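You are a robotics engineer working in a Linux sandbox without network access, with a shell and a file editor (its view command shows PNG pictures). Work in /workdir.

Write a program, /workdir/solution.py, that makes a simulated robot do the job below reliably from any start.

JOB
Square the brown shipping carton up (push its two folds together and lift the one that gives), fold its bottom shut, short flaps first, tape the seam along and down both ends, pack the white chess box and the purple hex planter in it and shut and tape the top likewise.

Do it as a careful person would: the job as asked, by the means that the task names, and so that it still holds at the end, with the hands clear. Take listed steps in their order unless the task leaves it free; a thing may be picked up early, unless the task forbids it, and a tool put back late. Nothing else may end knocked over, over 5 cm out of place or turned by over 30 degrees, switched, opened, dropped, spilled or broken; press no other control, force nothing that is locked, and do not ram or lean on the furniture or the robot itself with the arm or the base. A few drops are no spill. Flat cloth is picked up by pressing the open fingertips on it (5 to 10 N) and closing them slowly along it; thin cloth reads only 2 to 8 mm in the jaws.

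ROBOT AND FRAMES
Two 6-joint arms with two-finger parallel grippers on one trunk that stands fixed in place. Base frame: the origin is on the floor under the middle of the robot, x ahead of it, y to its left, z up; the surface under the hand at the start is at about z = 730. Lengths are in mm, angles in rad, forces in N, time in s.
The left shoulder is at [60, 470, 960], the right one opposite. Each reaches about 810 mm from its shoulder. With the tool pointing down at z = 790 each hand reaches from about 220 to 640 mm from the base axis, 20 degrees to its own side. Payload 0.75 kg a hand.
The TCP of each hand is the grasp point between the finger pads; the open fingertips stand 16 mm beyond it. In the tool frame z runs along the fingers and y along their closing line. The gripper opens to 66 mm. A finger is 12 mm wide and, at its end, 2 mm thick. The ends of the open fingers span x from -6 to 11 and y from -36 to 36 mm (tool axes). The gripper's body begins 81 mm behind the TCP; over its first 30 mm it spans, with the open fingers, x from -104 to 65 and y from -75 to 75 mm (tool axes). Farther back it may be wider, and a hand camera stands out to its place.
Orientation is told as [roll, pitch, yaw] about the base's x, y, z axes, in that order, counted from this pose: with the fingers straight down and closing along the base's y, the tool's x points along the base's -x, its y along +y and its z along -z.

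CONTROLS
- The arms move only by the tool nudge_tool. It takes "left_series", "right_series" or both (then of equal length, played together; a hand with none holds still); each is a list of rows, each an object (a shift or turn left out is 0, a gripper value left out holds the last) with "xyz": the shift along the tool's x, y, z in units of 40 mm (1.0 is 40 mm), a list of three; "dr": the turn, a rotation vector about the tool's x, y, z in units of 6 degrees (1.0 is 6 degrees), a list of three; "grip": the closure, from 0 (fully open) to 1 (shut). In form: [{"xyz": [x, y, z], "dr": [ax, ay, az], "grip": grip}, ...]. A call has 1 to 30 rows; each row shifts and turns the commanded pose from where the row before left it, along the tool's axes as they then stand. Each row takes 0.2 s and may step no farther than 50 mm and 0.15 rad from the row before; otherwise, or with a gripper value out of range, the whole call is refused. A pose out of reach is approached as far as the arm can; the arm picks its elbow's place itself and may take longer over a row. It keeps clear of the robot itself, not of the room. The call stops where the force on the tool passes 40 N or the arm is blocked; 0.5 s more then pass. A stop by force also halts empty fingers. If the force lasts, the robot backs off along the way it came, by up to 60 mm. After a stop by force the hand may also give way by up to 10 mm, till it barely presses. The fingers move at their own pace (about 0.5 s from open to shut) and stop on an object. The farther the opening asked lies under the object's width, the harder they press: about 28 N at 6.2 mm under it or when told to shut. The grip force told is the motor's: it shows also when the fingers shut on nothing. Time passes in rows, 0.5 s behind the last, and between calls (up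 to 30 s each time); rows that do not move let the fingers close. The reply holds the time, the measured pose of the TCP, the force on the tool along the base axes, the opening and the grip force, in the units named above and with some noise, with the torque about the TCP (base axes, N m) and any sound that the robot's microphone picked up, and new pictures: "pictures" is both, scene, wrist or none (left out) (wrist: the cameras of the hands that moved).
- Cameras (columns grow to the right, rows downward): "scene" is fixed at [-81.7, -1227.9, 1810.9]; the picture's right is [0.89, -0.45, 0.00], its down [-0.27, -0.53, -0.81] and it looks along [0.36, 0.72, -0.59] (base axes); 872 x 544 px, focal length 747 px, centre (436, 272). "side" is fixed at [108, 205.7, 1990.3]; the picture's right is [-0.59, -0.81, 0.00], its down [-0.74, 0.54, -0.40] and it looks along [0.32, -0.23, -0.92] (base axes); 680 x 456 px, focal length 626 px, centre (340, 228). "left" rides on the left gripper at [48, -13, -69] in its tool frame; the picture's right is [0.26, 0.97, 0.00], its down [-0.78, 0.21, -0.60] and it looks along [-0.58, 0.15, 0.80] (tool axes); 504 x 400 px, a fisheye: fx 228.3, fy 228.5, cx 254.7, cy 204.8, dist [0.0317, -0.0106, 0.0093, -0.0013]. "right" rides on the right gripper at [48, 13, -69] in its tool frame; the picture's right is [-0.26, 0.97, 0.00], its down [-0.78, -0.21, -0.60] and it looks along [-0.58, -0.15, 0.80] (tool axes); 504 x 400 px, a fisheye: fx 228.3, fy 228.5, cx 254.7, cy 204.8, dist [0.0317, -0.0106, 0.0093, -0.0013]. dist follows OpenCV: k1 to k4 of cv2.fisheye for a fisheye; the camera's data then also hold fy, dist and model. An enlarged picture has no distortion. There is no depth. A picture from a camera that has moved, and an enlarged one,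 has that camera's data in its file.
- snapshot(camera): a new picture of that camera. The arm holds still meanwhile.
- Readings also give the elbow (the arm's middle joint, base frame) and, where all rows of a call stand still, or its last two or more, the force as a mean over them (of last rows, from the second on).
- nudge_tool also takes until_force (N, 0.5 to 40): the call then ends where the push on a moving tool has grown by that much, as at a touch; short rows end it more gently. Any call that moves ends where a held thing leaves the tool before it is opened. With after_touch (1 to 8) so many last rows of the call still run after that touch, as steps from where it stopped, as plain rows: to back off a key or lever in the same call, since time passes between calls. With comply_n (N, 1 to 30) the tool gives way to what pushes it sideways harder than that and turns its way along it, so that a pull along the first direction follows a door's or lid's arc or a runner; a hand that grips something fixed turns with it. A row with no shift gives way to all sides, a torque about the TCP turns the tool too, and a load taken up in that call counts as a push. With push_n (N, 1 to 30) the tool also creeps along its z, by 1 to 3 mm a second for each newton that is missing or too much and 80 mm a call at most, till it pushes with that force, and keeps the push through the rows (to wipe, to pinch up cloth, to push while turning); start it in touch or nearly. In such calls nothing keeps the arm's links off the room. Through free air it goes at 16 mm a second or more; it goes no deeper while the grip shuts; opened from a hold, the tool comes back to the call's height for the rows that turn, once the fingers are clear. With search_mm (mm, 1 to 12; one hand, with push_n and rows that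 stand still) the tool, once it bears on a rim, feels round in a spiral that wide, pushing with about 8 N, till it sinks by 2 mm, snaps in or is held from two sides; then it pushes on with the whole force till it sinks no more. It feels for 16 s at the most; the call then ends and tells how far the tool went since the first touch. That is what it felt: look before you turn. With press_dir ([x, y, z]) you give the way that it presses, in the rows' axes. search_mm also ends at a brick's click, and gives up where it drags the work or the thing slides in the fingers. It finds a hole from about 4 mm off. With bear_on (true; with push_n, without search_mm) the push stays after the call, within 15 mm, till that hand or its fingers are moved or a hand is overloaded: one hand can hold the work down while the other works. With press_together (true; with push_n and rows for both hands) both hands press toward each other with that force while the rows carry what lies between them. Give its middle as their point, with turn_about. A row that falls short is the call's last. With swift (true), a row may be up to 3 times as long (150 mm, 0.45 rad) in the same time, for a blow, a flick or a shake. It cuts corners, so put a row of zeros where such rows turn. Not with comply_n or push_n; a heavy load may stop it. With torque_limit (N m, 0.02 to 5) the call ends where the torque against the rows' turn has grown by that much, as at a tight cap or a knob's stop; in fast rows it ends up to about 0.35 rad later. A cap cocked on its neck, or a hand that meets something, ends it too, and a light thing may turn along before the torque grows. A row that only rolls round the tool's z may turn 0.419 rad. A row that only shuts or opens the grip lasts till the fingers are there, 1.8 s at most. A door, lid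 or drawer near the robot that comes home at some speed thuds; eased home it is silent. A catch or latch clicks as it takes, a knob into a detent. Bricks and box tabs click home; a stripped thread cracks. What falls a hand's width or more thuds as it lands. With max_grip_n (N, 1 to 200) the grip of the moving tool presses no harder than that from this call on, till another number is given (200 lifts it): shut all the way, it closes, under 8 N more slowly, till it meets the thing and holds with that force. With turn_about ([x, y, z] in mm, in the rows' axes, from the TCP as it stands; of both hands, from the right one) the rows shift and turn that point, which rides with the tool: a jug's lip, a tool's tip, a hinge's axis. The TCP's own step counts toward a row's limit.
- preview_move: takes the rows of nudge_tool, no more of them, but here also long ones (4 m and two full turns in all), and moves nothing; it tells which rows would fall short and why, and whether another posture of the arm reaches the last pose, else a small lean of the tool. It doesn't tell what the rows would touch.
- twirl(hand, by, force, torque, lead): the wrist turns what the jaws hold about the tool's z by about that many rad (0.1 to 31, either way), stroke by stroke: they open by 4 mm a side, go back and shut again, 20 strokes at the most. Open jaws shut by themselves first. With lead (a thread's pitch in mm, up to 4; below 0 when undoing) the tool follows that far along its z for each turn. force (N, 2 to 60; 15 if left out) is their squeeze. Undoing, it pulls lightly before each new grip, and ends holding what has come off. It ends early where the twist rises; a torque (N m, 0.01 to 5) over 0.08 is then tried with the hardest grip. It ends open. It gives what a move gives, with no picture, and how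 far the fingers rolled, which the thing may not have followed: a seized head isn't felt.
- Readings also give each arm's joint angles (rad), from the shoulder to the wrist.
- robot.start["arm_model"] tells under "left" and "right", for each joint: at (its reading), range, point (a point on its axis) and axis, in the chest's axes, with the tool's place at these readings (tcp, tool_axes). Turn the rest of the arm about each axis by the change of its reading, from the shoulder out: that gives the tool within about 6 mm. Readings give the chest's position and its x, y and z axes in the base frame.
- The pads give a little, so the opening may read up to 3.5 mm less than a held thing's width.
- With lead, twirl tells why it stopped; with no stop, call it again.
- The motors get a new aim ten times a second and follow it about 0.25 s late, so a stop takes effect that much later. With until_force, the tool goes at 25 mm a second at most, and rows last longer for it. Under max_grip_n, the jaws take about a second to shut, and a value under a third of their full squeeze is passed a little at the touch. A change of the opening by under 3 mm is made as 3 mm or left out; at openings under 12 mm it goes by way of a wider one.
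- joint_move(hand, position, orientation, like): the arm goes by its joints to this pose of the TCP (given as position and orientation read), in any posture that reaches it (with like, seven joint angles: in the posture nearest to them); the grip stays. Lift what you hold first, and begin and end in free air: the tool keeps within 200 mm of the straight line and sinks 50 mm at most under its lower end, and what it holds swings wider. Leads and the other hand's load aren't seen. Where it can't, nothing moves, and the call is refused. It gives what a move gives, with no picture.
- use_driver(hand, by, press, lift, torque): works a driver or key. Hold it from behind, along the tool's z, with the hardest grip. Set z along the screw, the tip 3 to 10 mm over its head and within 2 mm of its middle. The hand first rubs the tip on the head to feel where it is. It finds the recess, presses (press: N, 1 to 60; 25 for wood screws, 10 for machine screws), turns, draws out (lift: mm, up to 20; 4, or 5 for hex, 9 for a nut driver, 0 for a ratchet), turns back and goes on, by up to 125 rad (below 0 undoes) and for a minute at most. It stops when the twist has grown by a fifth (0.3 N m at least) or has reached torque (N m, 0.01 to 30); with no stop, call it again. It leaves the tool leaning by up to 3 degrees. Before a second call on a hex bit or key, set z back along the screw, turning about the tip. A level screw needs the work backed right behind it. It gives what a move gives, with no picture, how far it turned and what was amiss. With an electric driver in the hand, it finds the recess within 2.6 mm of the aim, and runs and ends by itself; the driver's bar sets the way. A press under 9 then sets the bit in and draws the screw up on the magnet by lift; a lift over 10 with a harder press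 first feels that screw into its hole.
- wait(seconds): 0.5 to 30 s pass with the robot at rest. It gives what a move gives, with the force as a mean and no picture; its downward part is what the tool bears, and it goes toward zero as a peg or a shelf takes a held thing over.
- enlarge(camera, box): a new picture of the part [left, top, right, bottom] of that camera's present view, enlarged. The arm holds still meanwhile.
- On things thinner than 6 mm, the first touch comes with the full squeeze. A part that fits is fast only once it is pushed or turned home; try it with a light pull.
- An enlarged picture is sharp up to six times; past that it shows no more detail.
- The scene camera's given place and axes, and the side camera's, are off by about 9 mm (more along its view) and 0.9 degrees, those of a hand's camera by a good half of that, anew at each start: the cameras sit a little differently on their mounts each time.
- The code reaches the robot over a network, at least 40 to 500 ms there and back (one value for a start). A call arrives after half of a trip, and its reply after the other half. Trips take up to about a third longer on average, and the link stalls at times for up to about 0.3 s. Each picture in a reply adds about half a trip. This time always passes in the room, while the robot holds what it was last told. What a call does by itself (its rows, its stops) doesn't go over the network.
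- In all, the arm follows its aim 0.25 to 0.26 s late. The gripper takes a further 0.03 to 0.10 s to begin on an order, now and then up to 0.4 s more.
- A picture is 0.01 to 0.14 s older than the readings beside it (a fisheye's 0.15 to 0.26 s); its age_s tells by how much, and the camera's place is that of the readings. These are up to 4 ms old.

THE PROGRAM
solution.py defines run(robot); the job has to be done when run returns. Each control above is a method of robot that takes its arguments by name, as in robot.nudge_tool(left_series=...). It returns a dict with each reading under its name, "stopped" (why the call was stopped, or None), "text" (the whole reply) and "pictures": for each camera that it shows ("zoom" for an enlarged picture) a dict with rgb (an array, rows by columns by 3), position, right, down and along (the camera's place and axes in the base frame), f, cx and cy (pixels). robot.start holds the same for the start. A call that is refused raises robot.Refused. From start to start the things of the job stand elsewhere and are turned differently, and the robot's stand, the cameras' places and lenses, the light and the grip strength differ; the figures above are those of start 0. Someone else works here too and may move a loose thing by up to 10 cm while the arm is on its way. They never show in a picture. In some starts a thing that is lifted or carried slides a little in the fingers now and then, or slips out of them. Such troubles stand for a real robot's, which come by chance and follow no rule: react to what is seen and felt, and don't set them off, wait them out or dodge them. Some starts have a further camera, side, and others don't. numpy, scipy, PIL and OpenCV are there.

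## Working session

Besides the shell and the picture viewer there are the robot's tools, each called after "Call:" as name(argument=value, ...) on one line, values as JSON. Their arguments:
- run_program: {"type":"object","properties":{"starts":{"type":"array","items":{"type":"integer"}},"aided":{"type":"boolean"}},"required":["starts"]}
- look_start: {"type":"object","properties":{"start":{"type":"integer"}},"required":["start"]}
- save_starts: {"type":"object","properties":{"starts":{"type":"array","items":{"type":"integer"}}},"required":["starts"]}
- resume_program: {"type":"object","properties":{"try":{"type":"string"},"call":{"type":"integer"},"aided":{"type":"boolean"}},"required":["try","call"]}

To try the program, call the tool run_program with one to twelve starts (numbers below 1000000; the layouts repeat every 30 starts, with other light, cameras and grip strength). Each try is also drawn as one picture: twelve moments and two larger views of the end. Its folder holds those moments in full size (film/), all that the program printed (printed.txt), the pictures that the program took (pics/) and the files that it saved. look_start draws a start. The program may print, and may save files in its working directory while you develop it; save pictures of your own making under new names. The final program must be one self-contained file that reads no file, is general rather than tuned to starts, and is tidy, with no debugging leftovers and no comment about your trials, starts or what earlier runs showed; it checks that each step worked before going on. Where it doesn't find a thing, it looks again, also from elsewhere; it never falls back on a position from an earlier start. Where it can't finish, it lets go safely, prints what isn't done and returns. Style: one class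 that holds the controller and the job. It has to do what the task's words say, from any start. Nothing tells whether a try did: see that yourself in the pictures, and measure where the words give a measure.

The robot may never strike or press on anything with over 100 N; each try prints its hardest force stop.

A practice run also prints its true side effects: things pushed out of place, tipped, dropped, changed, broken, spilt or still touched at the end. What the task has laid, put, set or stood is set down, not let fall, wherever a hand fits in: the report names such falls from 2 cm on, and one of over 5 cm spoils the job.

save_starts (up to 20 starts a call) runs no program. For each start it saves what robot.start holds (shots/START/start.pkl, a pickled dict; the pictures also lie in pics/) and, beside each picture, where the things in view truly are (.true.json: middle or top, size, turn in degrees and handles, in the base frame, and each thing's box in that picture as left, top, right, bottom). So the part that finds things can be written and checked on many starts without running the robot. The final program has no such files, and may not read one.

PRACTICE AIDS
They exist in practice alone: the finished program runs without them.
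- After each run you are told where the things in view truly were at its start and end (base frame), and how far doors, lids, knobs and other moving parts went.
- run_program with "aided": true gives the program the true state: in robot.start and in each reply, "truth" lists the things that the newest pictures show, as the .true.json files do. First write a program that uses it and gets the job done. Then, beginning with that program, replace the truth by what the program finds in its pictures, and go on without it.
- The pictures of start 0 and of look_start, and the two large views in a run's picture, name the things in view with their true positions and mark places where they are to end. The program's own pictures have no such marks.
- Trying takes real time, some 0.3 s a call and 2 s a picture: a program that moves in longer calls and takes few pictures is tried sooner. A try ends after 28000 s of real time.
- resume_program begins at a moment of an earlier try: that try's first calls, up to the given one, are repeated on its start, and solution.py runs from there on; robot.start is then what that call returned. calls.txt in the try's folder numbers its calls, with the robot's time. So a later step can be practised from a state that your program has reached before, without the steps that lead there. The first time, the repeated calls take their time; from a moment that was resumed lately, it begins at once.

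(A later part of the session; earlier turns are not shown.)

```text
truly, at the start (base frame, mm): white chess box middle [553.0, 51.0, 749.0], turned 75.0 degrees; brown shipping carton inside top [460.0, -178.0, 803.0], turned -81.0 degrees; purple hex planter middle [483.0, 166.0, 751.0], turned -90.0 degrees; brown shipping carton back bottom flap middle [441.0, -322.0, 741.0], turned to 0.0 degrees (shut 90.0, open 0.0); brown shipping carton right bottom flap middle [450.0, -357.0, 734.0], turned to -0.0 degrees (shut 90.0, open 0.0); brown shipping carton back wall middle [526.0, -309.0, 741.0], turned to 178.0 degrees (shut 90.0, open 0.0); brown shipping carton front bottom flap middle [418.0, -184.0, 732.0], turned to 0.0 degrees (shut 90.0, open 0.0); brown shipping carton left bottom flap middle [417.0, -149.0, 738.0], turned to 0.0 degrees (shut 90.0, open 0.0); brown shipping carton right wall middle [531.0, -344.0, 734.0], turned to 2.0 degrees (shut 90.0, open 0.0); brown shipping carton left wall middle [498.0, -136.0, 738.0], turned to 2.0 degrees (shut 90.0, open 0.0); brown shipping carton back top flap middle [611.0, -295.0, 741.0], turned to 0.0 degrees (shut 90.0, open 0.0); brown shipping carton right top flap middle [613.0, -330.0, 734.0], turned to -0.0 degrees (shut 90.0, open 0.0); brown shipping carton front top flap middle [589.0, -157.0, 732.0], turned to 0.0 degrees (shut 90.0, open 0.0); brown shipping carton left top flap middle [579.0, -123.0, 738.0], turned to 0.0 degrees (shut 90.0, open 0.0); blue tape gun middle [637.0, -548.0, 759.0], turned -17.0 degrees
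truly, at the end (base frame, mm): brown shipping carton middle [328.0, -184.0, 851.0], turned -39.0 degrees; white chess box middle [513.0, 192.0, 749.0], turned 92.0 degrees; brown shipping carton inside top [373.0, -128.0, 896.0], turned -39.0 degrees; purple hex planter middle [285.0, 200.0, 751.0], turned -92.0 degrees; brown shipping carton front bottom flap middle [346.0, -162.0, 924.0], turned to 52.0 degrees (shut 90.0, open 0.0); brown shipping carton right bottom flap middle [432.0, -173.0, 896.0], turned to 93.6 degrees (shut 90.0, open 0.0); brown shipping carton right wall middle [459.0, -197.0, 851.0], turned to 87.2 degrees (shut 90.0, open 0.0); brown shipping carton back bottom flap middle [405.0, -98.0, 923.0], turned to 53.5 degrees (shut 90.0, open 0.0); brown shipping carton front top flap middle [328.0, -183.0, 765.0], turned to 1.1 degrees (shut 90.0, open 0.0); brown shipping carton right top flap middle [459.0, -197.0, 769.0], turned to 0.0 degrees (shut 90.0, open 0.0); brown shipping carton left bottom flap middle [319.0, -86.0, 896.0], turned to 93.8 degrees (shut 90.0, open 0.0)
truly, parts that move: brown shipping carton back bottom flap turns from 90 (shut) to 0 (open) degrees: 0 at the start, -3 to 90.8 on the way, 53.5 at the end; brown shipping carton right bottom flap turns from 90 (shut) to 0 (open) degrees: -0 at the start, -0 to 172 on the way, 93.6 at the end; brown shipping carton back wall turns from 90 (shut) to 0 (open) degrees: 178 at the start, 45 to 178 on the way, 92.8 at the end; brown shipping carton front bottom flap turns from 90 (shut) to 0 (open) degrees: 0 at the start, 0 to 89.9 on the way, 52 at the end; brown shipping carton left bottom flap turns from 90 (shut) to 0 (open) degrees: 0 at the start, 0 to 172 on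 the way, 93.8 at the end; brown shipping carton right wall turns from 90 (shut) to 0 (open) degrees: 2 at the start, 2 to 135 on the way, 87.2 at the end; brown shipping carton left wall turns from 90 (shut) to 0 (open) degrees: 2 at the start, 2 to 135 on the way, 87.2 at the end; brown shipping carton back top flap turns from 90 (shut) to 0 (open) degrees: 0 at the start, -4.9 to 7.2 on the way, -0 at the end
Not done: shutting and taping its bottom, turning it over, packing it, turning it to the gun, shutting and taping its top (the tape doesn't hold the flaps shut).

start 11: the program ran to its end; ended at 1136 s after 761 calls; force stops 0; side effects: none; picture: runs/088_start11/film.png
truly, at the start (base frame, mm): brown shipping carton middle [410.0, -267.0, 732.0], turned -69.0 degrees; white chess box middle [517.0, -56.0, 749.0], turned -80.0 degrees; brown shipping carton inside top [369.0, -283.0, 803.0], turned -69.0 degrees; purple hex planter middle [445.0, 80.0, 751.0], turned 142.0 degrees; brown shipping carton back bottom flap middle [379.0, -428.0, 741.0], turned to 0.0 degrees (shut 90.0, open 0.0); brown shipping carton back wall middle [460.0, -398.0, 741.0], turned to 178.0 degrees (shut 90.0, open 0.0); brown shipping carton front bottom flap middle [329.0, -298.0, 732.0], turned to 0.0 degrees (shut 90.0, open 0.0); brown shipping carton left bottom flap middle [321.0, -263.0, 738.0], turned to 0.0 degrees (shut 90.0, open 0.0); brown shipping carton left wall middle [398.0, -234.0, 738.0], turned to 2.0 degrees (shut 90.0, open 0.0); brown shipping carton back top flap middle [540.0, -368.0, 741.0], turned to 0.0 degrees (shut 90.0, open 0.0); brown shipping carton front top flap middle [491.0, -237.0, 732.0], turned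 to 0.0 degrees (shut 90.0, open 0.0); brown shipping carton left top flap middle [475.0, -205.0, 738.0], turned to 0.0 degrees (shut 90.0, open 0.0); blue tape gun middle [571.0, -665.0, 759.0], turned -22.0 degrees
truly, at the end (base frame, mm): brown shipping carton middle [411.0, -69.0, 782.0], turned -42.0 degrees; white chess box middle [375.0, -121.0, 753.0], turned 49.0 degrees; brown shipping carton inside top [363.0, -122.0, 738.0], turned -42.0 degrees; purple hex planter middle [387.0, -98.0, 793.0], turned -159.0 degrees; brown shipping carton right top flap middle [418.0, -173.0, 828.0], turned to 92.1 degrees (shut 90.0, open 0.0); brown shipping carton back top flap middle [344.0, -154.0, 833.0], turned to 90.2 degrees (shut 90.0, open 0.0); blue tape gun middle [576.0, -672.0, 759.0], turned -23.0 degrees; brown shipping carton right wall middle [445.0, -196.0, 782.0], turned to 87.4 degrees (shut 90.0, open 0.0); brown shipping carton back wall middle [320.0, -180.0, 782.0], turned to 92.6 degrees (shut 90.0, open 0.0)
truly, parts that move: brown shipping carton back bottom flap turns from 90 (shut) to 0 (open) degrees: 0 at the start, -1.2 to 90.8 on the way, 90 at the end; brown shipping carton back wall turns from 90 (shut) to 0 (open) degrees: 178 at the start, 45 to 178 on the way, 92.6 at the end; brown shipping carton front bottom flap turns from 90 (shut) to 0 (open) degrees: 0 at the start, 0 to 90.5 on the way, 90 at the end; brown shipping carton left bottom flap turns from 90 (shut) to 0 (open) degrees: 0 at the start, 0 to 172 on the way, 93 at the end; brown shipping carton left wall turns from 90 (shut) to 0 (open) degrees: 2 at the start, 2 to 135 on the way, 87.4 at the end; brown shipping carton back top flap turns from 90 (shut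) to 0 (open) degrees: 0 at the start, -2.3 to 90.4 on the way, 90.2 at the end; brown shipping carton front top flap turns from 90 (shut) to 0 (open) degrees: 0 at the start, -4.9 to 90.9 on the way, 90.6 at the end; brown shipping carton left top flap turns from 90 (shut) to 0 (open) degrees: 0 at the start, 0 to 172 on the way, 98.6 at the end
Not done: shutting and taping its top (the right hand is held up on its way to [ 440. -227.  967.]).

start 22: the program ran to its end; ended at 1235 s after 718 calls; force stops 0; side effects: none; picture: runs/088_start22/film.png
truly, at the start (base frame, mm): white chess box middle [472.0, 127.0, 749.0], turned 31.0 degrees; brown shipping carton inside top [433.0, -32.0, 803.0], turned -173.0 degrees; purple hex planter middle [326.0, 181.0, 751.0], turned -60.0 degrees; brown shipping carton back wall middle [300.0, -94.0, 741.0], turned to 178.0 degrees (shut 90.0, open 0.0); brown shipping carton back top flap middle [311.0, -179.0, 741.0], turned to 0.0 degrees (shut 90.0, open 0.0); brown shipping carton back bottom flap middle [289.0, -8.0, 741.0], turned to 0.0 degrees (shut 90.0, open 0.0); brown shipping carton right bottom flap middle [255.0, -17.0, 734.0], turned to -0.0 degrees (shut 90.0, open 0.0); brown shipping carton front top flap middle [450.0, -162.0, 732.0], turned to 0.0 degrees (shut 90.0, open 0.0); brown shipping carton left wall middle [474.0, -71.0, 738.0], turned to 2.0 degrees (shut 90.0, open 0.0); brown shipping carton left top flap middle [484.0, -153.0, 738.0], turned to 0.0 degrees (shut 90.0, open 0.0); brown shipping carton front bottom flap middle [428.0, 10.0, 732.0], turned to 0.0 degrees (shut 90.0, open 0.0); brown shipping carton left bottom flap middle [463.0, 10.0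, 738.0], turned to 0.0 degrees (shut 90.0, open 0.0)
truly, at the end (base frame, mm): brown shipping carton middle [401.0, -57.0, 782.0], turned -41.0 degrees; white chess box middle [357.0, -101.0, 753.0], turned -131.0 degrees; brown shipping carton inside top [354.0, -111.0, 738.0], turned -41.0 degrees; purple hex planter middle [383.0, -79.0, 793.0], turned 80.0 degrees; brown shipping carton right top flap middle [410.0, -161.0, 826.0], turned to 95.0 degrees (shut 90.0, open 0.0); brown shipping carton back top flap middle [335.0, -142.0, 833.0], turned to 90.3 degrees (shut 90.0, open 0.0); brown shipping carton back wall middle [312.0, -169.0, 782.0], turned to 92.7 degrees (shut 90.0, open 0.0); brown shipping carton right wall middle [437.0, -183.0, 782.0], turned to 87.3 degrees (shut 90.0, open 0.0); brown shipping carton front top flap middle [378.0, -84.0, 833.0], turned to 90.7 degrees (shut 90.0, open 0.0)
truly, parts that move: brown shipping carton back wall turns from 90 (shut) to 0 (open) degrees: 178 at the start, 45 to 178 on the way, 92.7 at the end; brown shipping carton back top flap turns from 90 (shut) to 0 (open) degrees: 0 at the start, -2.8 to 90.5 on the way, 90.3 at the end; brown shipping carton back bottom flap turns from 90 (shut) to 0 (open) degrees: 0 at the start, -1.3 to 90.9 on the way, 90 at the end; brown shipping carton right bottom flap turns from 90 (shut) to 0 (open) degrees: -0 at the start, -0 to 172 on the way, 93.8 at the end; brown shipping carton front top flap turns from 90 (shut) to 0 (open) degrees: 0 at the start, -5.1 to 90.9 on the way, 90.7 at the end; brown shipping carton left wall turns from 90 (shut) to 0 (open) degrees: 2 at the start, 2 to 135 on the way, 87.3 at the end; brown shipping carton left top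 flap turns from 90 (shut) to 0 (open) degrees: 0 at the start, 0 to 172 on the way, 101.7 at the end; brown shipping carton front bottom flap turns from 90 (shut) to 0 (open) degrees: 0 at the start, 0 to 90.5 on the way, 90 at the end
The carton is packed, shut and taped.

start 4: the program ran to its end; ended at 1101 s after 733 calls; force stops 0; side effects: none; picture: runs/088_start4/film.png
truly, at the start (base frame, mm): white chess box middle [476.0, 177.0, 749.0], turned -9.0 degrees; brown shipping carton inside top [467.0, -183.0, 803.0], turned 153.0 degrees; purple hex planter middle [361.0, 39.0, 751.0], turned 28.0 degrees; brown shipping carton left top flap middle [440.0, -312.0, 738.0], turned to 0.0 degrees (shut 90.0, open 0.0); brown shipping carton front top flap middle [407.0, -300.0, 732.0], turned to 0.0 degrees (shut 90.0, open 0.0); brown shipping carton left wall middle [478.0, -239.0, 738.0], turned to 2.0 degrees (shut 90.0, open 0.0); brown shipping carton back bottom flap middle [362.0, -82.0, 741.0], turned to 0.0 degrees (shut 90.0, open 0.0); brown shipping carton left bottom flap middle [516.0, -166.0, 738.0], turned to 0.0 degrees (shut 90.0, open 0.0); brown shipping carton back top flap middle [283.0, -235.0, 741.0], turned to 0.0 degrees (shut 90.0, open 0.0); blue tape gun middle [580.0, -558.0, 759.0], turned -1.0 degrees; brown shipping carton front bottom flap middle [487.0, -146.0, 732.0], turned to 0.0 degrees (shut 90.0, open 0.0); brown shipping carton back wall middle [323.0, -159.0, 741.0], turned to 178.0 degrees (shut 90.0, open 0.0); brown shipping carton right top flap middle [254.0, -216.0, 734.0], turned to -0.0 degrees (shut 90.0, open 0.0); carton leaflet middle [816.0, -263.0, 863.0], turned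 -91.0 degrees
truly, at the end (base frame, mm): brown shipping carton middle [415.0, -63.0, 782.0], turned -42.0 degrees; white chess box middle [374.0, -113.0, 753.0], turned 49.0 degrees; brown shipping carton inside top [367.0, -116.0, 738.0], turned -42.0 degrees; purple hex planter middle [392.0, -92.0, 793.0], turned -164.0 degrees; brown shipping carton right top flap middle [421.0, -167.0, 828.0], turned to 91.4 degrees (shut 90.0, open 0.0); brown shipping carton back top flap middle [347.0, -148.0, 833.0], turned to 90.3 degrees (shut 90.0, open 0.0); brown shipping carton back wall middle [323.0, -174.0, 782.0], turned to 92.7 degrees (shut 90.0, open 0.0); brown shipping carton right wall middle [448.0, -190.0, 782.0], turned to 87.3 degrees (shut 90.0, open 0.0); blue tape gun middle [585.0, -559.0, 759.0], turned -1.0 degrees; brown shipping carton front top flap middle [391.0, -90.0, 833.0], turned to 90.5 degrees (shut 90.0, open 0.0)
truly, parts that move: brown shipping carton left top flap turns from 90 (shut) to 0 (open) degrees: 0 at the start, 0 to 172 on the way, 95.6 at the end; brown shipping carton front top flap turns from 90 (shut) to 0 (open) degrees: 0 at the start, -5.3 to 90.7 on the way, 90.5 at the end; brown shipping carton left wall turns from 90 (shut) to 0 (open) degrees: 2 at the start, 2 to 135 on the way, 87.3 at the end; brown shipping carton back bottom flap turns from 90 (shut) to 0 (open) degrees: 0 at the start, -2 to 90.5 on the way, 90 at the end; brown shipping carton left bottom flap turns from 90 (shut) to 0 (open) degrees: 0 at the start, 0 to 172 on the way, 89.7 at the end; brown shipping carton back top flap turns from 90 (shut) to 0 (open) degrees: 0 at the start, -2.3 to 90.4 on the way, 90.3 at the end; brown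 shipping carton front bottom flap turns from 90 (shut) to 0 (open) degrees: 0 at the start, -0.6 to 90.2 on the way, 90 at the end; brown shipping carton back wall turns from 90 (shut) to 0 (open) degrees: 178 at the start, 45 to 178 on the way, 92.7 at the end
The carton is packed, shut and taped.

start 6: the program ran to its end; ended at 1279 s after 765 calls; force stops 0; side effects: none; picture: runs/088_start6/film.png
truly, at the start (base frame, mm): white chess box middle [484.0, 36.0, 749.0], turned -171.0 degrees; brown shipping carton inside top [392.0, -144.0, 803.0], turned -96.0 degrees; purple hex planter middle [368.0, 166.0, 751.0], turned 110.0 degrees; brown shipping carton back bottom flap middle [336.0, -279.0, 741.0], turned to 0.0 degrees (shut 90.0, open 0.0); brown shipping carton back wall middle [422.0, -287.0, 741.0], turned to 178.0 degrees (shut 90.0, open 0.0); brown shipping carton front bottom flap middle [350.0, -139.0, 732.0], turned to 0.0 degrees (shut 90.0, open 0.0); brown shipping carton left bottom flap middle [358.0, -105.0, 738.0], turned to 0.0 degrees (shut 90.0, open 0.0); brown shipping carton right bottom flap middle [336.0, -314.0, 734.0], turned to -0.0 degrees (shut 90.0, open 0.0); brown shipping carton left wall middle [440.0, -113.0, 738.0], turned to 2.0 degrees (shut 90.0, open 0.0); brown shipping carton right wall middle [418.0, -323.0, 734.0], turned to 2.0 degrees (shut 90.0, open 0.0); brown shipping carton back top flap middle [507.0, -296.0, 741.0], turned to 0.0 degrees (shut 90.0, open 0.0); brown shipping carton front top flap middle [522.0, -157.0, 732.0], turned to 0.0 degrees (shut 90.0, open 0.0); brown shipping carton left top flap middle [522.0, -122.0, 738.0], turned to 0.0 degrees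 (shut 90.0, open 0.0); brown shipping carton right top flap middle [500.0, -331.0, 734.0], turned to -0.0 degrees (shut 90.0, open 0.0)
truly, at the end (base frame, mm): brown shipping carton middle [396.0, -72.0, 782.0], turned -42.0 degrees; white chess box middle [357.0, -122.0, 753.0], turned -131.0 degrees; brown shipping carton inside top [348.0, -125.0, 738.0], turned -42.0 degrees; purple hex planter middle [375.0, -97.0, 793.0], turned -104.0 degrees; brown shipping carton right top flap middle [402.0, -176.0, 828.0], turned to 92.0 degrees (shut 90.0, open 0.0); brown shipping carton back top flap middle [328.0, -156.0, 833.0], turned to 90.1 degrees (shut 90.0, open 0.0); brown shipping carton back wall middle [304.0, -183.0, 782.0], turned to 92.7 degrees (shut 90.0, open 0.0); brown shipping carton right wall middle [430.0, -199.0, 782.0], turned to 87.3 degrees (shut 90.0, open 0.0); brown shipping carton front top flap middle [372.0, -99.0, 833.0], turned to 90.4 degrees (shut 90.0, open 0.0); brown shipping carton back bottom flap middle [328.0, -156.0, 732.0], turned to 90.0 degrees (shut 90.0, open 0.0)
truly, parts that move: brown shipping carton back bottom flap turns from 90 (shut) to 0 (open) degrees: 0 at the start, -2.3 to 90.7 on the way, 90 at the end; brown shipping carton back wall turns from 90 (shut) to 0 (open) degrees: 178 at the start, 45 to 178 on the way, 92.7 at the end; brown shipping carton front bottom flap turns from 90 (shut) to 0 (open) degrees: 0 at the start, -1 to 90.4 on the way, 90 at the end; brown shipping carton left bottom flap turns from 90 (shut) to 0 (open) degrees: 0 at the start, 0 to 172 on the way, 89.8 at the end; brown shipping carton right bottom flap turns from 90 (shut) to 0 (open) degrees: -0 at the start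, -0 to 172 on the way, 89.7 at the end; brown shipping carton left wall turns from 90 (shut) to 0 (open) degrees: 2 at the start, 2 to 135 on the way, 87.3 at the end; brown shipping carton right wall turns from 90 (shut) to 0 (open) degrees: 2 at the start, 2 to 135 on the way, 87.3 at the end; brown shipping carton back top flap turns from 90 (shut) to 0 (open) degrees: 0 at the start, -2.7 to 90.4 on the way, 90.1 at the end
The carton is packed, shut and taped.

start 8: the program ran to its end; ended at 1345 s after 764 calls; force stops 0; side effects: none; picture: runs/088_start8/film.png
truly, at the start (base frame, mm): brown shipping carton middle [437.0, -293.0, 732.0], turned -95.0 degrees; white chess box middle [447.0, 60.0, 749.0], turned 110.0 degrees; brown shipping carton inside top [392.0, -289.0, 803.0], turned -95.0 degrees; purple hex planter middle [542.0, -79.0, 751.0], turned 146.0 degrees; brown shipping carton back bottom flap middle [339.0, -425.0, 741.0], turned to 0.0 degrees (shut 90.0, open 0.0); brown shipping carton back wall middle [425.0, -432.0, 741.0], turned to 178.0 degrees (shut 90.0, open 0.0); brown shipping carton front bottom flap middle [351.0, -285.0, 732.0], turned to 0.0 degrees (shut 90.0, open 0.0); brown shipping carton back top flap middle [511.0, -439.0, 741.0], turned to 0.0 degrees (shut 90.0, open 0.0); brown shipping carton left bottom flap middle [357.0, -251.0, 738.0], turned to 0.0 degrees (shut 90.0, open 0.0); brown shipping carton left wall middle [440.0, -258.0, 738.0], turned to 2.0 degrees (shut 90.0, open 0.0); brown shipping carton front top flap middle [523.0, -300.0, 732.0], turned to 0.0 degrees (shut 90.0, open 0.0); brown shipping carton left top flap middle [522.0, -264.0, 738.0], turned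 to 0.0 degrees (shut 90.0, open 0.0)
truly, at the end (base frame, mm): brown shipping carton middle [296.0, -203.0, 782.0], turned 138.0 degrees; white chess box middle [338.0, -156.0, 752.0], turned 48.0 degrees; brown shipping carton inside top [344.0, -150.0, 738.0], turned 138.0 degrees; purple hex planter middle [317.0, -184.0, 793.0], turned 79.0 degrees; brown shipping carton left top flap middle [394.0, -196.0, 827.0], turned to 92.8 degrees (shut 90.0, open 0.0); brown shipping carton front top flap middle [320.0, -177.0, 833.0], turned to 90.3 degrees (shut 90.0, open 0.0); brown shipping carton left wall middle [421.0, -219.0, 782.0], turned to 87.3 degrees (shut 90.0, open 0.0); brown shipping carton back top flap middle [363.0, -119.0, 833.0], turned to 90.5 degrees (shut 90.0, open 0.0); brown shipping carton left bottom flap middle [394.0, -196.0, 737.0], turned to 92.2 degrees (shut 90.0, open 0.0); brown shipping carton front bottom flap middle [320.0, -177.0, 732.0], turned to 90.0 degrees (shut 90.0, open 0.0); brown shipping carton right top flap middle [289.0, -99.0, 824.0], turned to 97.7 degrees (shut 90.0, open 0.0)
truly, parts that move: brown shipping carton back bottom flap turns from 90 (shut) to 0 (open) degrees: 0 at the start, -1.5 to 90.9 on the way, 90 at the end; brown shipping carton back wall turns from 90 (shut) to 0 (open) degrees: 178 at the start, 45 to 178 on the way, 92.7 at the end; brown shipping carton front bottom flap turns from 90 (shut) to 0 (open) degrees: 0 at the start, -0.3 to 90.5 on the way, 90 at the end; brown shipping carton back top flap turns from 90 (shut) to 0 (open) degrees: 0 at the start, -3.1 to 90.8 on the way, 90.5 at the end; brown shipping carton left bottom flap turns from 90 (shut) to 0 (open) degrees: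 0 at the start, 0 to 172 on the way, 92.2 at the end; brown shipping carton left wall turns from 90 (shut) to 0 (open) degrees: 2 at the start, 2 to 135 on the way, 87.3 at the end; brown shipping carton front top flap turns from 90 (shut) to 0 (open) degrees: 0 at the start, -4.9 to 90.5 on the way, 90.3 at the end; brown shipping carton left top flap turns from 90 (shut) to 0 (open) degrees: 0 at the start, 0 to 172 on the way, 92.8 at the end
The carton is packed, shut and taped.

start 10: the program ran to its end; ended at 814 s after 505 calls; force stops 1, the hardest at 40 N; side effects: none; picture: runs/088_start10/film.png
truly, at the start (base frame, mm): white chess box middle [435.0, -31.0, 749.0], turned -29.0 degrees; brown shipping carton inside top [452.0, -251.0, 803.0], turned -109.0 degrees; purple hex planter middle [484.0, 110.0, 751.0], turned 156.0 degrees; brown shipping carton left bottom flap middle [428.0, -205.0, 738.0], turned to 0.0 degrees (shut 90.0, open 0.0); brown shipping carton back bottom flap middle [366.0, -369.0, 741.0], turned to 0.0 degrees (shut 90.0, open 0.0); brown shipping carton right bottom flap middle [358.0, -404.0, 734.0], turned to -0.0 degrees (shut 90.0, open 0.0); brown shipping carton front bottom flap middle [413.0, -237.0, 732.0], turned to 0.0 degrees (shut 90.0, open 0.0); brown shipping carton back wall middle [448.0, -398.0, 741.0], turned to 178.0 degrees (shut 90.0, open 0.0); brown shipping carton right wall middle [436.0, -431.0, 734.0], turned to 2.0 degrees (shut 90.0, open 0.0); brown shipping carton left wall middle [506.0, -232.0, 738.0], turned to 2.0 degrees (shut 90.0, open 0.0); brown shipping carton back top flap middle [529.0, -426.0, 741.0], turned to 0.0 degrees (shut 90.0, open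 0.0); brown shipping carton right top flap middle [514.0, -458.0, 734.0], turned to -0.0 degrees (shut 90.0, open 0.0); brown shipping carton left top flap middle [583.0, -260.0, 738.0], turned to 0.0 degrees (shut 90.0, open 0.0); brown shipping carton front top flap middle [576.0, -294.0, 732.0], turned to 0.0 degrees (shut 90.0, open 0.0)
truly, at the end (base frame, mm): brown shipping carton middle [286.0, -166.0, 851.0], turned -43.0 degrees; white chess box middle [289.0, 204.0, 749.0], turned -92.0 degrees; brown shipping carton inside top [335.0, -114.0, 896.0], turned -43.0 degrees; purple hex planter middle [515.0, 196.0, 751.0], turned 154.0 degrees; brown shipping carton right bottom flap middle [390.0, -163.0, 896.0], turned to 93.3 degrees (shut 90.0, open 0.0); brown shipping carton right wall middle [415.0, -188.0, 851.0], turned to 87.4 degrees (shut 90.0, open 0.0); brown shipping carton front bottom flap middle [310.0, -140.0, 903.0], turned to 89.2 degrees (shut 90.0, open 0.0); blue tape gun middle [459.0, -291.0, 757.0], turned 63.0 degrees; brown shipping carton right top flap middle [415.0, -188.0, 769.0], turned to 0.5 degrees (shut 90.0, open 0.0); brown shipping carton back bottom flap middle [364.0, -91.0, 902.0], turned to 90.3 degrees (shut 90.0, open 0.0); brown shipping carton front top flap middle [286.0, -166.0, 765.0], turned to 0.4 degrees (shut 90.0, open 0.0); brown shipping carton left bottom flap middle [284.0, -69.0, 896.0], turned to 92.8 degrees (shut 90.0, open 0.0)
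truly, parts that move: brown shipping carton left bottom flap turns from 90 (shut) to 0 (open) degrees: 0 at the start, 0 to 172 on the way, 92.8 at the end; brown shipping carton back bottom flap turns from 90 (shut) to 0 (open) degrees: 0 at the start, -2.3 to 90.7 on the way, 90.3 at the end; brown shipping carton right bottom flap turns from 90 (shut) to 0 (open) degrees: -0 at the start, -0 to 172 on the way, 93.3 at the end; brown shipping carton front bottom flap turns from 90 (shut) to 0 (open) degrees: 0 at the start, 0 to 89.4 on the way, 89.2 at the end; brown shipping carton back wall turns from 90 (shut) to 0 (open) degrees: 178 at the start, 45 to 178 on the way, 92.6 at the end; brown shipping carton right wall turns from 90 (shut) to 0 (open) degrees: 2 at the start, 2 to 135 on the way, 87.4 at the end; brown shipping carton left wall turns from 90 (shut) to 0 (open) degrees: 2 at the start, 2 to 135 on the way, 87.4 at the end; brown shipping carton back top flap turns from 90 (shut) to 0 (open) degrees: 0 at the start, -2.6 to 6.6 on the way, -0.4 at the end
Not done: shutting and taping its bottom, turning it over, packing it, turning it to the gun, shutting and taping its top (the tape gun isn't to be seen).

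start 12: the program ran to its end; ended at 1229 s after 762 calls; force stops 0; side effects: none; picture: runs/088_start12/film.png
truly, at the start (base frame, mm): brown shipping carton middle [400.0, -193.0, 732.0], turned -46.0 degrees; white chess box middle [521.0, 2.0, 749.0], turned -69.0 degrees; brown shipping carton inside top [368.0, -224.0, 803.0], turned -46.0 degrees; purple hex planter middle [383.0, 89.0, 751.0], turned 168.0 degrees; brown shipping carton back bottom flap middle [436.0, -353.0, 741.0], turned to 0.0 degrees (shut 90.0, open 0.0); brown shipping carton right bottom flap middle [463.0, -376.0, 734.0], turned to -0.0 degrees (shut 90.0, open 0.0); brown shipping carton back wall middle [498.0, -293.0, 741.0], turned to 178.0 degrees (shut 90.0, open 0.0); brown shipping carton right wall middle [522.0, -318.0, 734.0], turned to 2.0 degrees (shut 90.0, open 0.0); brown shipping carton front bottom flap middle [338.0, -253.0, 732.0], turned to 0.0 degrees (shut 90.0, open 0.0); brown shipping carton left bottom flap middle [316.0, -225.0, 738.0], turned to 0.0 degrees (shut 90.0, open 0.0); brown shipping carton back top flap middle [559.0, -233.0, 741.0], turned to 0.0 degrees (shut 90.0, open 0.0); brown shipping carton left wall middle [375.0, -168.0, 738.0], turned to 2.0 degrees (shut 90.0, open 0.0); brown shipping carton right top flap middle [581.0, -260.0, 734.0], turned to -0.0 degrees (shut 90.0, open 0.0); brown shipping carton left top flap middle [434.0, -110.0, 738.0], turned to 0.0 degrees (shut 90.0, open 0.0); brown shipping carton front top flap middle [462.0, -132.0, 732.0], turned to 0.0 degrees (shut 90.0, open 0.0)
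truly, at the end (base frame, mm): brown shipping carton middle [411.0, -69.0, 782.0], turned -42.0 degrees; white chess box middle [369.0, -114.0, 752.0], turned 48.0 degrees; brown shipping carton inside top [363.0, -122.0, 738.0], turned -42.0 degrees; purple hex planter middle [391.0, -89.0, 793.0], turned -42.0 degrees; brown shipping carton right top flap middle [417.0, -173.0, 827.0], turned to 93.2 degrees (shut 90.0, open 0.0); brown shipping carton back top flap middle [344.0, -153.0, 833.0], turned to 90.2 degrees (shut 90.0, open 0.0); brown shipping carton back wall middle [320.0, -179.0, 782.0], turned to 92.8 degrees (shut 90.0, open 0.0); brown shipping carton right wall middle [444.0, -196.0, 782.0], turned to 87.2 degrees (shut 90.0, open 0.0); brown shipping carton front top flap middle [387.0, -95.0, 833.0], turned to 90.6 degrees (shut 90.0, open 0.0); brown shipping carton back bottom flap middle [344.0, -153.0, 732.0], turned to 90.0 degrees (shut 90.0, open 0.0)
truly, parts that move: brown shipping carton back bottom flap turns from 90 (shut) to 0 (open) degrees: 0 at the start, -2 to 90.9 on the way, 90 at the end; brown shipping carton right bottom flap turns from 90 (shut) to 0 (open) degrees: -0 at the start, -0 to 172 on the way, 91.8 at the end; brown shipping carton back wall turns from 90 (shut) to 0 (open) degrees: 178 at the start, 45 to 178 on the way, 92.8 at the end; brown shipping carton right wall turns from 90 (shut) to 0 (open) degrees: 2 at the start, 2 to 135 on the way, 87.2 at the end; brown shipping carton front bottom flap turns from 90 (shut) to 0 (open) degrees: 0 at the start, -0.1 to 90.5 on the way, 90 at the end; brown shipping carton left bottom flap turns from 90 (shut) to 0 (open) degrees: 0 at the start, 0 to 172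 on the way, 94 at the end; brown shipping carton back top flap turns from 90 (shut) to 0 (open) degrees: 0 at the start, -2.4 to 90.4 on the way, 90.2 at the end; brown shipping carton left wall turns from 90 (shut) to 0 (open) degrees: 2 at the start, 2 to 135 on the way, 87.2 at the end
The carton is packed, shut and taped.

start 14: the program ran to its end; ended at 971 s after 621 calls; force stops 0; side effects: none; picture: runs/088_start14/film.png
truly, at the start (base frame, mm): brown shipping carton middle [601.0, -283.0, 732.0], turned -90.0 degrees; white chess box middle [531.0, -28.0, 749.0], turned -66.0 degrees; brown shipping carton inside top [556.0, -283.0, 803.0], turned -90.0 degrees; purple hex planter middle [538.0, 100.0, 751.0], turned -91.0 degrees; brown shipping carton back bottom flap middle [516.0, -423.0, 741.0], turned to 0.0 degrees (shut 90.0, open 0.0); brown shipping carton front bottom flap middle [514.0, -283.0, 732.0], turned to 0.0 degrees (shut 90.0, open 0.0); brown shipping carton back wall middle [602.0, -423.0, 741.0], turned to 178.0 degrees (shut 90.0, open 0.0); brown shipping carton left bottom flap middle [518.0, -248.0, 738.0], turned to 0.0 degrees (shut 90.0, open 0.0); brown shipping carton left wall middle [600.0, -248.0, 738.0], turned to 2.0 degrees (shut 90.0, open 0.0); brown shipping carton back top flap middle [688.0, -422.0, 741.0], turned to 0.0 degrees (shut 90.0, open 0.0); brown shipping carton front top flap middle [687.0, -282.0, 732.0], turned to 0.0 degrees (shut 90.0, open 0.0); brown shipping carton left top flap middle [683.0, -247.0, 738.0], turned to 0.0 degrees (shut 90.0, open 0.0)
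truly, at the end (base frame, mm): brown shipping carton middle [353.0, -187.0, 851.0], turned -38.0 degrees; white chess box middle [299.0, 199.0, 749.0], turned -90.0 degrees; brown shipping carton inside top [396.0, -130.0, 896.0], turned -38.0 degrees; purple hex planter middle [518.0, 196.0, 751.0], turned -85.0 degrees; brown shipping carton front bottom flap middle [374.0, -159.0, 905.0], turned to 85.9 degrees (shut 90.0, open 0.0); brown shipping carton right bottom flap middle [454.0, -174.0, 898.0], turned to 90.4 degrees (shut 90.0, open 0.0); brown shipping carton right wall middle [482.0, -196.0, 851.0], turned to 89.1 degrees (shut 90.0, open 0.0); brown shipping carton front top flap middle [353.0, -187.0, 765.0], turned to 1.0 degrees (shut 90.0, open 0.0); brown shipping carton back bottom flap middle [420.0, -103.0, 904.0], turned to 87.6 degrees (shut 90.0, open 0.0); brown shipping carton left bottom flap middle [341.0, -88.0, 898.0], turned to 90.4 degrees (shut 90.0, open 0.0); brown shipping carton right top flap middle [482.0, -196.0, 769.0], turned to -0.1 degrees (shut 90.0, open 0.0)
truly, parts that move: brown shipping carton back bottom flap turns from 90 (shut) to 0 (open) degrees: 0 at the start, -2.1 to 90.4 on the way, 87.6 at the end; brown shipping carton front bottom flap turns from 90 (shut) to 0 (open) degrees: 0 at the start, -0.3 to 89.2 on the way, 85.9 at the end; brown shipping carton back wall turns from 90 (shut) to 0 (open) degrees: 178 at the start, 45 to 178 on the way, 90.9 at the end; brown shipping carton left bottom flap turns from 90 (shut) to 0 (open) degrees: 0 at the start, 0 to 172 on the way, 90.4 at the end; brown shipping carton left wall turns from 90 (shut) to 0 (open) degrees: 2 at the start, 2 to 135 on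 the way, 89.1 at the end; brown shipping carton back top flap turns from 90 (shut) to 0 (open) degrees: 0 at the start, -2.3 to 7.2 on the way, -0.8 at the end; brown shipping carton front top flap turns from 90 (shut) to 0 (open) degrees: 0 at the start, -4.5 to 7.9 on the way, 1 at the end; brown shipping carton left top flap turns from 90 (shut) to 0 (open) degrees: 0 at the start, 0 to 0.1 on the way, 0.1 at the end
Not done: shutting and taping its bottom, turning it over, packing it, turning it to the gun, shutting and taping its top (the tape doesn't hold the flaps shut).
```

```bash
cd /workdir && tools/sum 088 | cut -c1-700 | grep -v "The carton is packed"
```

```text
0: <0@47> <1@89> L-12.4 STOP183(the arm was blocked; t) L2.1 L14.1 <2@165> <3@181> f0 f1 f2 f3 fo@229 heldB[92 90 89 90] gu@263 R3/4 R12/15 snap R3/5 tape0.8 <4@406> <5@437> ch@473 pl@507 <6@514> <7@529> f0 f1 f3 f2 fo@582 heldT[90 90 90 89] gu@614 R3/4 R12/13 snap R3/5 tape0.5 <8@748> end1102
4: <0@47> <1@110> L11.8 <2@139> <3@155> f0 f1 f2 f3 fo@211 heldB[90 90 89 90] gu@243 R3/5 R12/13 snap R4/5 tape0.7 <4@384> <5@416> ch@452 pl@481 <6@488> <7@505> f0 f1 f3 f2 fo@559 heldT[92 90 90 90] gu@593 R3/4 R12/14 snap R3/5 tape0.7 <8@731> end1101
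6: <0@47> <1@94> L11.3 <2@135> <3@152> f0 f1 f2 f3 fo@204 heldB[92 94 89 90] gu@236 R3/4 R12/15 snap R3/4 tape1.0 <4@377> <5@410> ch@445 pl@480 <6@487> <7@504> f0 f1 f3 f2 fo@561 heldT[94 92 90 90] gu@596 R3/5 R12/23 snap R3/4 tape1.0 <8@763> end1279
7: <0@47> <1@100> L13.6 <2@129> <3@148> f0 f1 f2 f3 fo@199 heldB[96 99 89 91] gu@236 R3/5 R12/15 snap R3/4 tape1.0 <4@376> <5@412> ch@445 pl@479 <6@486> <7@504> f0 f0 f1 f3 f2 fo@569 heldT[104 95 91 90] gu@605 !!RuntimeError: the right hand has no posture for the next move raise Unfinished(f"the {hand} hand can't reach {way.p.round()}") RuntimeError: the right hand can't reach [ 728. -532.  867.] end1198
     Not done: shutting and taping its top (the right hand can't reach [ 728. -532.  867.]).
8: <0@47> <1@93> L12.9 <2@132> <3@148> f0 f1 f2 f3 fo@195 heldB[95 98 89 91] gu@226 R3/4 R12/14 snap R3/5 tape0.9 <4@366> <5@402> ch@435 pl@476 <6@483> <7@499> f1 f1 f0 f2 f3 fo@588 heldT[93 97 90 91] gu@625 R3/4 R12/14 snap R3/5 tape0.7 <8@762> end1344
9: <0@47> <1@93> L15.1 <2@128> <3@144> f0 f1 f2 f3 fo@197 heldB[93 94 89 90] gu@229 !!RuntimeError: the right hand has no posture for the next move tape-0.0 fo@256 heldB[93 98 89 91] gu@289 !!RuntimeError: the right hand has no posture for the next move tape-0.0 fo@316 heldB[93 100 89 91] gu@347 !!RuntimeError: the right hand has no posture for the next move tape-0.0 fo@373 heldB[93 99 89 91] gu@409 !!RuntimeError: the right hand has no posture for the next move tape-0.0 !!RuntimeError: the tape doesn't hold the flaps shut end831
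     Not done: shutting and taping its bottom, turning it over, packing it, turning it to the gun, shutting and taping its top (the tape doesn't hold the flaps shut).
10: <0@47> <1@97> STOP195(the force on the tool ) L10.8 <2@141> <3@157> f0 f1 f2 f3 fo@209 heldB[93 94 89 90] gu@242 R3/5 R12/26 snap thud t=614.1 STOP614(the held thing left th) SLIP tape gun [ 563.15 -211.36 1141.99] 616.8 no-tape no-tape no-tape no-tape no-tape no-tape no-tape no-tape no-tape no-tape no-tape no-tape !!RuntimeError: the tape gun isn't to be seen end813
     Not done: shutting and taping its bottom, turning it over, packing it, turning it to the gun, shutting and taping its top (the tape gun isn't to be seen).
11: <0@47> <1@97> L-0.7 L0.1 L10.8 <2@149> <3@168> f0 f1 f2 f3 fo@223 heldB[95 94 89 90] gu@253 R3/4 R12/14 snap R3/4 tape0.7 <4@391> <5@421> ch@458 pl@496 <6@503> <7@519> f0 f1 f3 f2 fo@574 heldT[97 92 91 90] gu@606 R3/5 R12/13 snap right hand out of reach, approached as far as the arm can: row 1 (row  right hand out of reach, approached as far as the arm can: row 4 (row  right hand out of reach, approached as far as the arm can: row 3 (row  !!RuntimeError: the right hand is held up on its way to [ 440. -227.  967.] right hand out of reach, approached as far as the arm can: row 20 (row right hand out of reach, approached as far as the arm can: row 1 (row  right hand out of reach, approached
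     Not done: shutting and taping its top (the right hand is held up on its way to [ 440. -227.  967.]).
12: <0@47> <1@94> L13.1 <2@123> <3@139> f0 f1 f2 f3 fo@188 heldB[96 96 89 91] gu@222 R3/4 R12/21 snap R3/5 tape1.0 <4@383> <5@416> ch@455 pl@494 <6@501> <7@519> f0 f1 f3 f2 fo@571 heldT[96 93 90 90] gu@605 R3/5 R12/19 snap R3/5 tape0.9 <8@760> end1229
13: <0@47> <1@94> L11.8 <2@133> <3@149> f0 f1 f2 f3 fo@200 heldB[94 102 89 91] gu@233 R3/4 R12/13 snap R3/5 tape1.0 <4@369> <5@399> ch@434 pl@469 <6@476> <7@492> f0 f1 f3 f2 fo@542 heldT[96 93 90 90] gu@575 R3/5 R12/13 snap STOP1252(the held thing left th) SLIP tape gun [ 524.07 -614.44  866.93] 1254.8 no-tape no-tape R3/5 gu@719 tape1.0 <8@738> end1346
14: <0@47> <1@83> L10.9 <2@112> <3@128> f0 f1 f2 f3 fo@184 heldB[90 91 89 90] STOP364(the held thing left th) SLIP tape gun [ 724.72 -625.72  863.86] 366.5 gu@233 R3/4 R12/13 R0/3 R0/2 R0/2 snap R0/3 tape-1.0 fo@415 heldB[90 90 86 87] gu@452 !!RuntimeError: the right hand has no posture for the next move tape0.0 f2 fo@490 heldB[90 90 86 87] gu@526 !!RuntimeError: the right hand has no posture for the next move tape-0.0 fo@552 heldB[90 90 86 87] gu@589 !!RuntimeError: the right hand has no posture for the next move tape-0.0 !!RuntimeError: the tape doesn't hold the flaps shut end971
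     Not done: shutting and taping its bottom, turning it over, packing it, turning it to the gun, shutting and taping its top (the tape doesn't hold the flaps shut).
22: <0@47> <1@95> L12.3 <2@124> <3@140> f0 f1 f2 f3 fo@191 heldB[94 101 89 91] gu@223 R3/4 R12/14 snap R3/4 tape1.0 <4@360> <5@396> ch@432 pl@473 <6@480> <7@496> f0 f1 f3 f2 fo@546 heldT[100 95 91 90] gu@579 R3/5 R12/13 snap R3/4 tape0.9 <8@716> end1235
```

```bash
cd /workdir && for s in 0 4 6 7 8 9 10 11 12 13 14 22; do echo "== $s: $(tools/s 088 $s | grep -E '^  gun ' | sed 's/.*p(\(.*\)) tilt\([0-9]*\).*/\2(\1)/' | tr '\n' ' ')"; done
```

```text
== 0: 54(-78,-28,27) 55(-77,-28,26) 55(-77,-28,26) 55(-78,-28,27) 55(-78,-28,26) 53(-79,-28,25) 54(-78,-28,25) 54(-78,-28,25) 54(-81,-26,25) 54(-80,-28,26) 
== 4: 54(-82,-26,26) 54(-81,-28,25) 54(-81,-28,25) 54(-83,-26,25) 54(-82,-26,25) 54(-80,-26,26) 54(-79,-29,25) 54(-79,-28,25) 54(-81,-26,25) 54(-80,-30,25) 
== 6: 55(-80,-27,27) 55(-80,-27,27) 55(-80,-27,27) 55(-81,-27,27) 55(-80,-27,27) 54(-78,-27,27) 55(-77,-28,27) 55(-78,-28,27) 55(-79,-27,27) 55(-78,-27,26) 
== 7: 54(-82,-29,27) 52(-81,-29,27) 52(-82,-26,27) 54(-82,-26,26) 54(-82,-26,25) 61(-80,-26,37) 
== 8: 53(-78,-27,24) 53(-79,-27,24) 53(-79,-26,24) 53(-79,-26,24) 53(-79,-28,23) 56(-80,-27,29) 56(-80,-27,29) 56(-80,-26,29) 56(-81,-26,29) 55(-81,-26,29) 
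== 9: 51(-78,-27,22) 51(-79,-27,23) 52(-78,-27,24) 56(-83,-27,30) 
== 10: 54(-79,-27,25) 54(-79,-27,25) 54(-79,-27,25) 54(-80,-26,25) 54(-79,-27,24) 
== 11: 52(-76,-28,25) 53(-76,-29,24) 53(-75,-30,24) 53(-77,-29,25) 53(-76,-29,23) 51(-83,-28,23) 52(-83,-28,22) 52(-84,-26,22) 52(-85,-26,22) 51(-84,-29,22) 
== 12: 51(-80,-27,22) 52(-79,-29,22) 52(-80,-26,22) 52(-81,-26,22) 52(-81,-27,22) 51(-80,-27,22) 52(-80,-28,21) 51(-81,-26,22) 52(-81,-26,22) 51(-81,-27,22) 
== 13: 54(-78,-27,26) 56(-77,-28,28) 56(-78,-26,29) 56(-78,-27,28) 56(-77,-28,28) 55(-77,-27,27) 55(-76,-29,26) 55(-77,-28,27) 55(-78,-28,27) 55(-78,-28,27) 52(-83,-28,25) 
== 14: 53(-83,-27,24) 53(-83,-26,24) 53(-83,-26,24) 53(-84,-26,24) 51(-84,-26,24) 52(-83,-26,24) 51(-83,-26,24) 51(-83,-26,24) 51(-84,-26,22) 56(-81,-27,30) 53(-81,-26,25) 
== 22: 54(-80,-27,26) 54(-80,-28,26) 54(-80,-27,25) 54(-80,-27,26) 54(-80,-27,25) 53(-81,-27,25) 51(-81,-27,25) 52(-81,-26,25) 51(-82,-27,25) 51(-81,-27,24) 
```

```bash
cd /workdir && tools/s 088 10 "==== gun" 60 | cut -c1-140 | awk 'NR<4||NR>14' | head -42; echo; tools/s 088 13 "step7" | tail -22 | cut -c1-140
```

```text
[241 431.7] ==== gun (real 337)
  gun 0.76/87 p(-79,-27,25) tilt54 err(1,2,-3) rot(0,-1,0) lag(1,0,0)
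  gun 0.72/82 p(-79,-27,25) tilt54 err(1,2,0) rot(1,0,-1) lag(1,-2,0)
-103 rol(-103,0,12) err(-5,0,-1) lag(0,0,-2) tr(5,12,13) g10 c(4,0) B[93 98 89 91] t54 R1
-86 rol(-80,3,13) err(-3,0,-1) lag(-7,-3,-2) tr(1,11,13) g10 c(4,0) B[93 98 89 91] t54 R2
-68 rol(-68,1,13) err(-3,0,0) lag(-1,-1,-3) tr(1,10,13) g10 c(4,0) B[93 98 89 91] t54 R2
-65 rol(-67,-1,13) err(-2,0,-1) lag(-1,0,-3) tr(0,10,13) g11 c(4,0) B[93 98 89 91] t54 R3
-50 rol(-52,0,13) err(-3,-1,-1) lag(1,1,-3) tr(1,11,13) g11 c(4,0) B[93 98 89 91] t54 R3
-48 rol(-48,-4,13) err(-3,3,-1) lag(-1,1,-3) tr(0,11,13) g10 c(4,0) B[93 99 89 91] t54 R4
-33 rol(-32,-4,13) err(-3,3,-1) lag(-2,1,-2) tr(-1,12,13) g10 c(4,0) B[93 99 89 91] t54 R4
-30 rol(-31,-4,13) err(-3,3,0) lag(0,0,-4) tr(-1,12,13) g10 c(4,0) B[93 99 89 91] t54 R4
-28 rol(-28,0,13) err(-3,0,-1) lag(-2,1,-3) tr(-2,13,13) g10 c(4,0) B[93 99 89 91] t54 R5
-16 rol(-15,-4,13) err(-4,2,-1) lag(-1,2,-3) tr(-3,14,13) g9 c(4,0) B[93 99 89 91] t54 R5
-12 rol(-10,-3,13) err(-5,3,-1) lag(-2,0,-3) tr(-4,14,13) g9 c(4,0) B[93 99 89 91] t54 R5
-10 rol(-10,-3,13) err(-3,3,-1) lag(-2,0,-3) tr(-5,14,13) g9 c(5,0) B[93 99 89 91] t54 R5
-8 rol(-7,-3,13) err(-5,2,-2) lag(-1,0,-2) tr(-6,14,13) g9 c(5,0) B[93 99 89 91] t54 R5
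-8 rol(-8,-3,13) err(-2,2,-1) lag(-2,0,-2) tr(-7,14,13) g9 c(5,0) B[93 100 89 91] t54 R6
2 rol(0,0,12) err(-4,3,-1) lag(2,-4,-2) tr(-5,12,13) g10 c(3,1) B[93 99 89 91] t53 R6
5 rol(8,4,13) err(-7,0,-1) lag(1,-5,-2) tr(-5,9,13) g9 c(3,1) B[93 98 89 91] t53 R6
7 rol(7,3,12) err(-4,-1,-2) lag(1,-4,-2) tr(-4,7,13) g9 c(3,1) B[93 98 89 91] t53 R7
20 rol(23,0,13) err(-5,1,0) lag(-1,-1,-3) tr(-5,6,13) g9 c(3,1) B[93 98 89 91] t53 R8
37 rol(38,-3,12) err(-3,-1,-1) lag(0,3,-2) tr(-5,7,13) g10 c(3,1) B[93 98 89 90] t53 R9
54 rol(56,-4,12) err(-5,0,0) lag(0,3,-2) tr(-5,9,13) g9 c(3,1) B[93 98 89 90] t54 R9
58 rol(57,-2,12) err(-2,-1,0) lag(1,1,-2) tr(-4,10,13) g10 c(3,1) B[93 97 89 90] t54 R10
72 rol(72,0,12) err(-4,-1,0) lag(1,0,-3) tr(-4,10,13) g9 c(3,1) B[93 97 89 90] t54 R10
75 rol(75,-1,12) err(-4,0,0) lag(1,-1,-3) tr(-3,10,13) g9 c(3,1) B[93 97 89 90] t54 R11
90 rol(89,-1,12) err(-5,-1,0) lag(0,0,-3) tr(-3,10,13) g9 c(3,1) B[93 97 89 90] t54 R11
92 rol(94,-4,12) err(-3,3,0) lag(0,0,-3) tr(-3,10,13) g10 c(3,1) B[93 97 89 90] t54 R12
  gun 0.60/52 p(-79,-27,24) tilt54 err(1,5,-2) rot(0,-1,0) lag(-4,1,-2)
touch rol(123,-2,-17) err(-3,1,2) lag(-5,1,5) tr(5,-3,-2) F-1.0 g64 c(3,-1) B[93 96 89 90] t54 R0
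119 rol(123,-1,-18) err(-3,1,2) lag(-1,-1,1) tr(6,-3,-1) F-3.3 g62 c(3,-1) B[93 96 89 90] t54 R1
119 rol(124,-2,-17) err(-3,3,3) lag(-1,0,-1) tr(8,-3,-2) F-3.3 g59 c(3,-1) B[93 96 89 90] t54 R1
139 rol(124,0,-29) err(-4,2,3) lag(-4,-1,-5) tr(9,-4,-5) F-3.4 g58 c(3,-1) B[93 96 89 90] t54 R2
156 rol(122,0,-45) err(-1,2,2) lag(-6,-1,-4) tr(10,-4,-7) F-3.3 g59 c(3,-1) B[93 96 89 90] t54 R3
    heard: snap t=601.2
    heard: thud t=614.1
    STOP t=614.1 stopped in row 26 (right hand): the held thing left the tool; the commanded pose is now the measured one
SLIP tape gun [ 563.15 -211.36 1141.99] 616.8
  locate tape  False
  locate tape  False
  locate tape  False
  locate tape  False

72 rol(80,-4,12) err(-7,6,-1) lag(-2,1,-2) tr(-4,9,10) g9 c(1,-2) T[102 93 91 90] t55 R11
90 rol(97,-5,12) err(-8,6,-2) lag(0,2,-1) tr(-4,10,10) g9 c(1,-2) T[102 93 91 90] t55 R12
  gun 0.63/57 p(-78,-28,27) tilt55 err(2,6,-6) rot(0,0,0) lag(-1,0,-3)
touch rol(126,2,-13) err(-5,3,5) lag(-3,-1,-1) tr(7,-1,5) F-0.1 g63 c(1,-4) T[100 93 91 90] t55 R0
119 rol(123,2,-11) err(-2,6,3) lag(1,-3,-7) tr(6,-3,1) F-2.4 g62 c(1,-4) T[100 93 91 90] t55 R0
119 rol(123,3,-11) err(-3,5,2) lag(0,-1,-4) tr(5,-4,-1) F-2.5 g61 c(1,-4) T[100 93 91 90] t55 R1
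119 rol(122,2,-12) err(-2,4,3) lag(-1,-2,-3) tr(5,-5,-3) F-2.8 g59 c(1,-4) T[99 93 91 90] t55 R1
139 rol(124,1,-27) err(-3,5,3) lag(-2,-2,-8) tr(5,-6,-8) F-2.9 g58 c(1,-3) T[99 93 91 90] t55 R2
156 rol(124,1,-50) err(-3,5,4) lag(-2,-1,-2) tr(6,-6,-9) F-2.9 g57 c(1,-3) T[99 93 91 90] t55 R3
    heard: snap t=1233.9
    STOP t=1252.0 stopped in row 22 (right hand): the held thing left the tool; the commanded pose is now the measured one
SLIP tape gun [ 524.07 -614.44  866.93] 1254.8
  locate tape  False
  locate tape  False
  locate tape  True at(570,-662) err(-6,1) -0
  locate tape  True at(571,-664) err(-5,-1) -0
  gun 0.74/70 p(-83,-28,25) tilt52 err(-2,3,0) rot(1,1,0) lag(7,-3,3)
[718 1298.7] ==== gun (real 1230)
  carton 0.94/580 at(363,-118,784) az-42 w87 (90,90,90,90)(92,90,88,88) err(0,1,2) -0.5 true w87 T[? 93 90 90]
   tape [1.  1.  1.  1.  1.  1.  1.  1.  1.  1.  1.  1.  1.  1.  1.  1.1 1.  1. ]
[738 1344.1] ==== step8 (real 1260)
[740 1346.4] end (real 1261)
```

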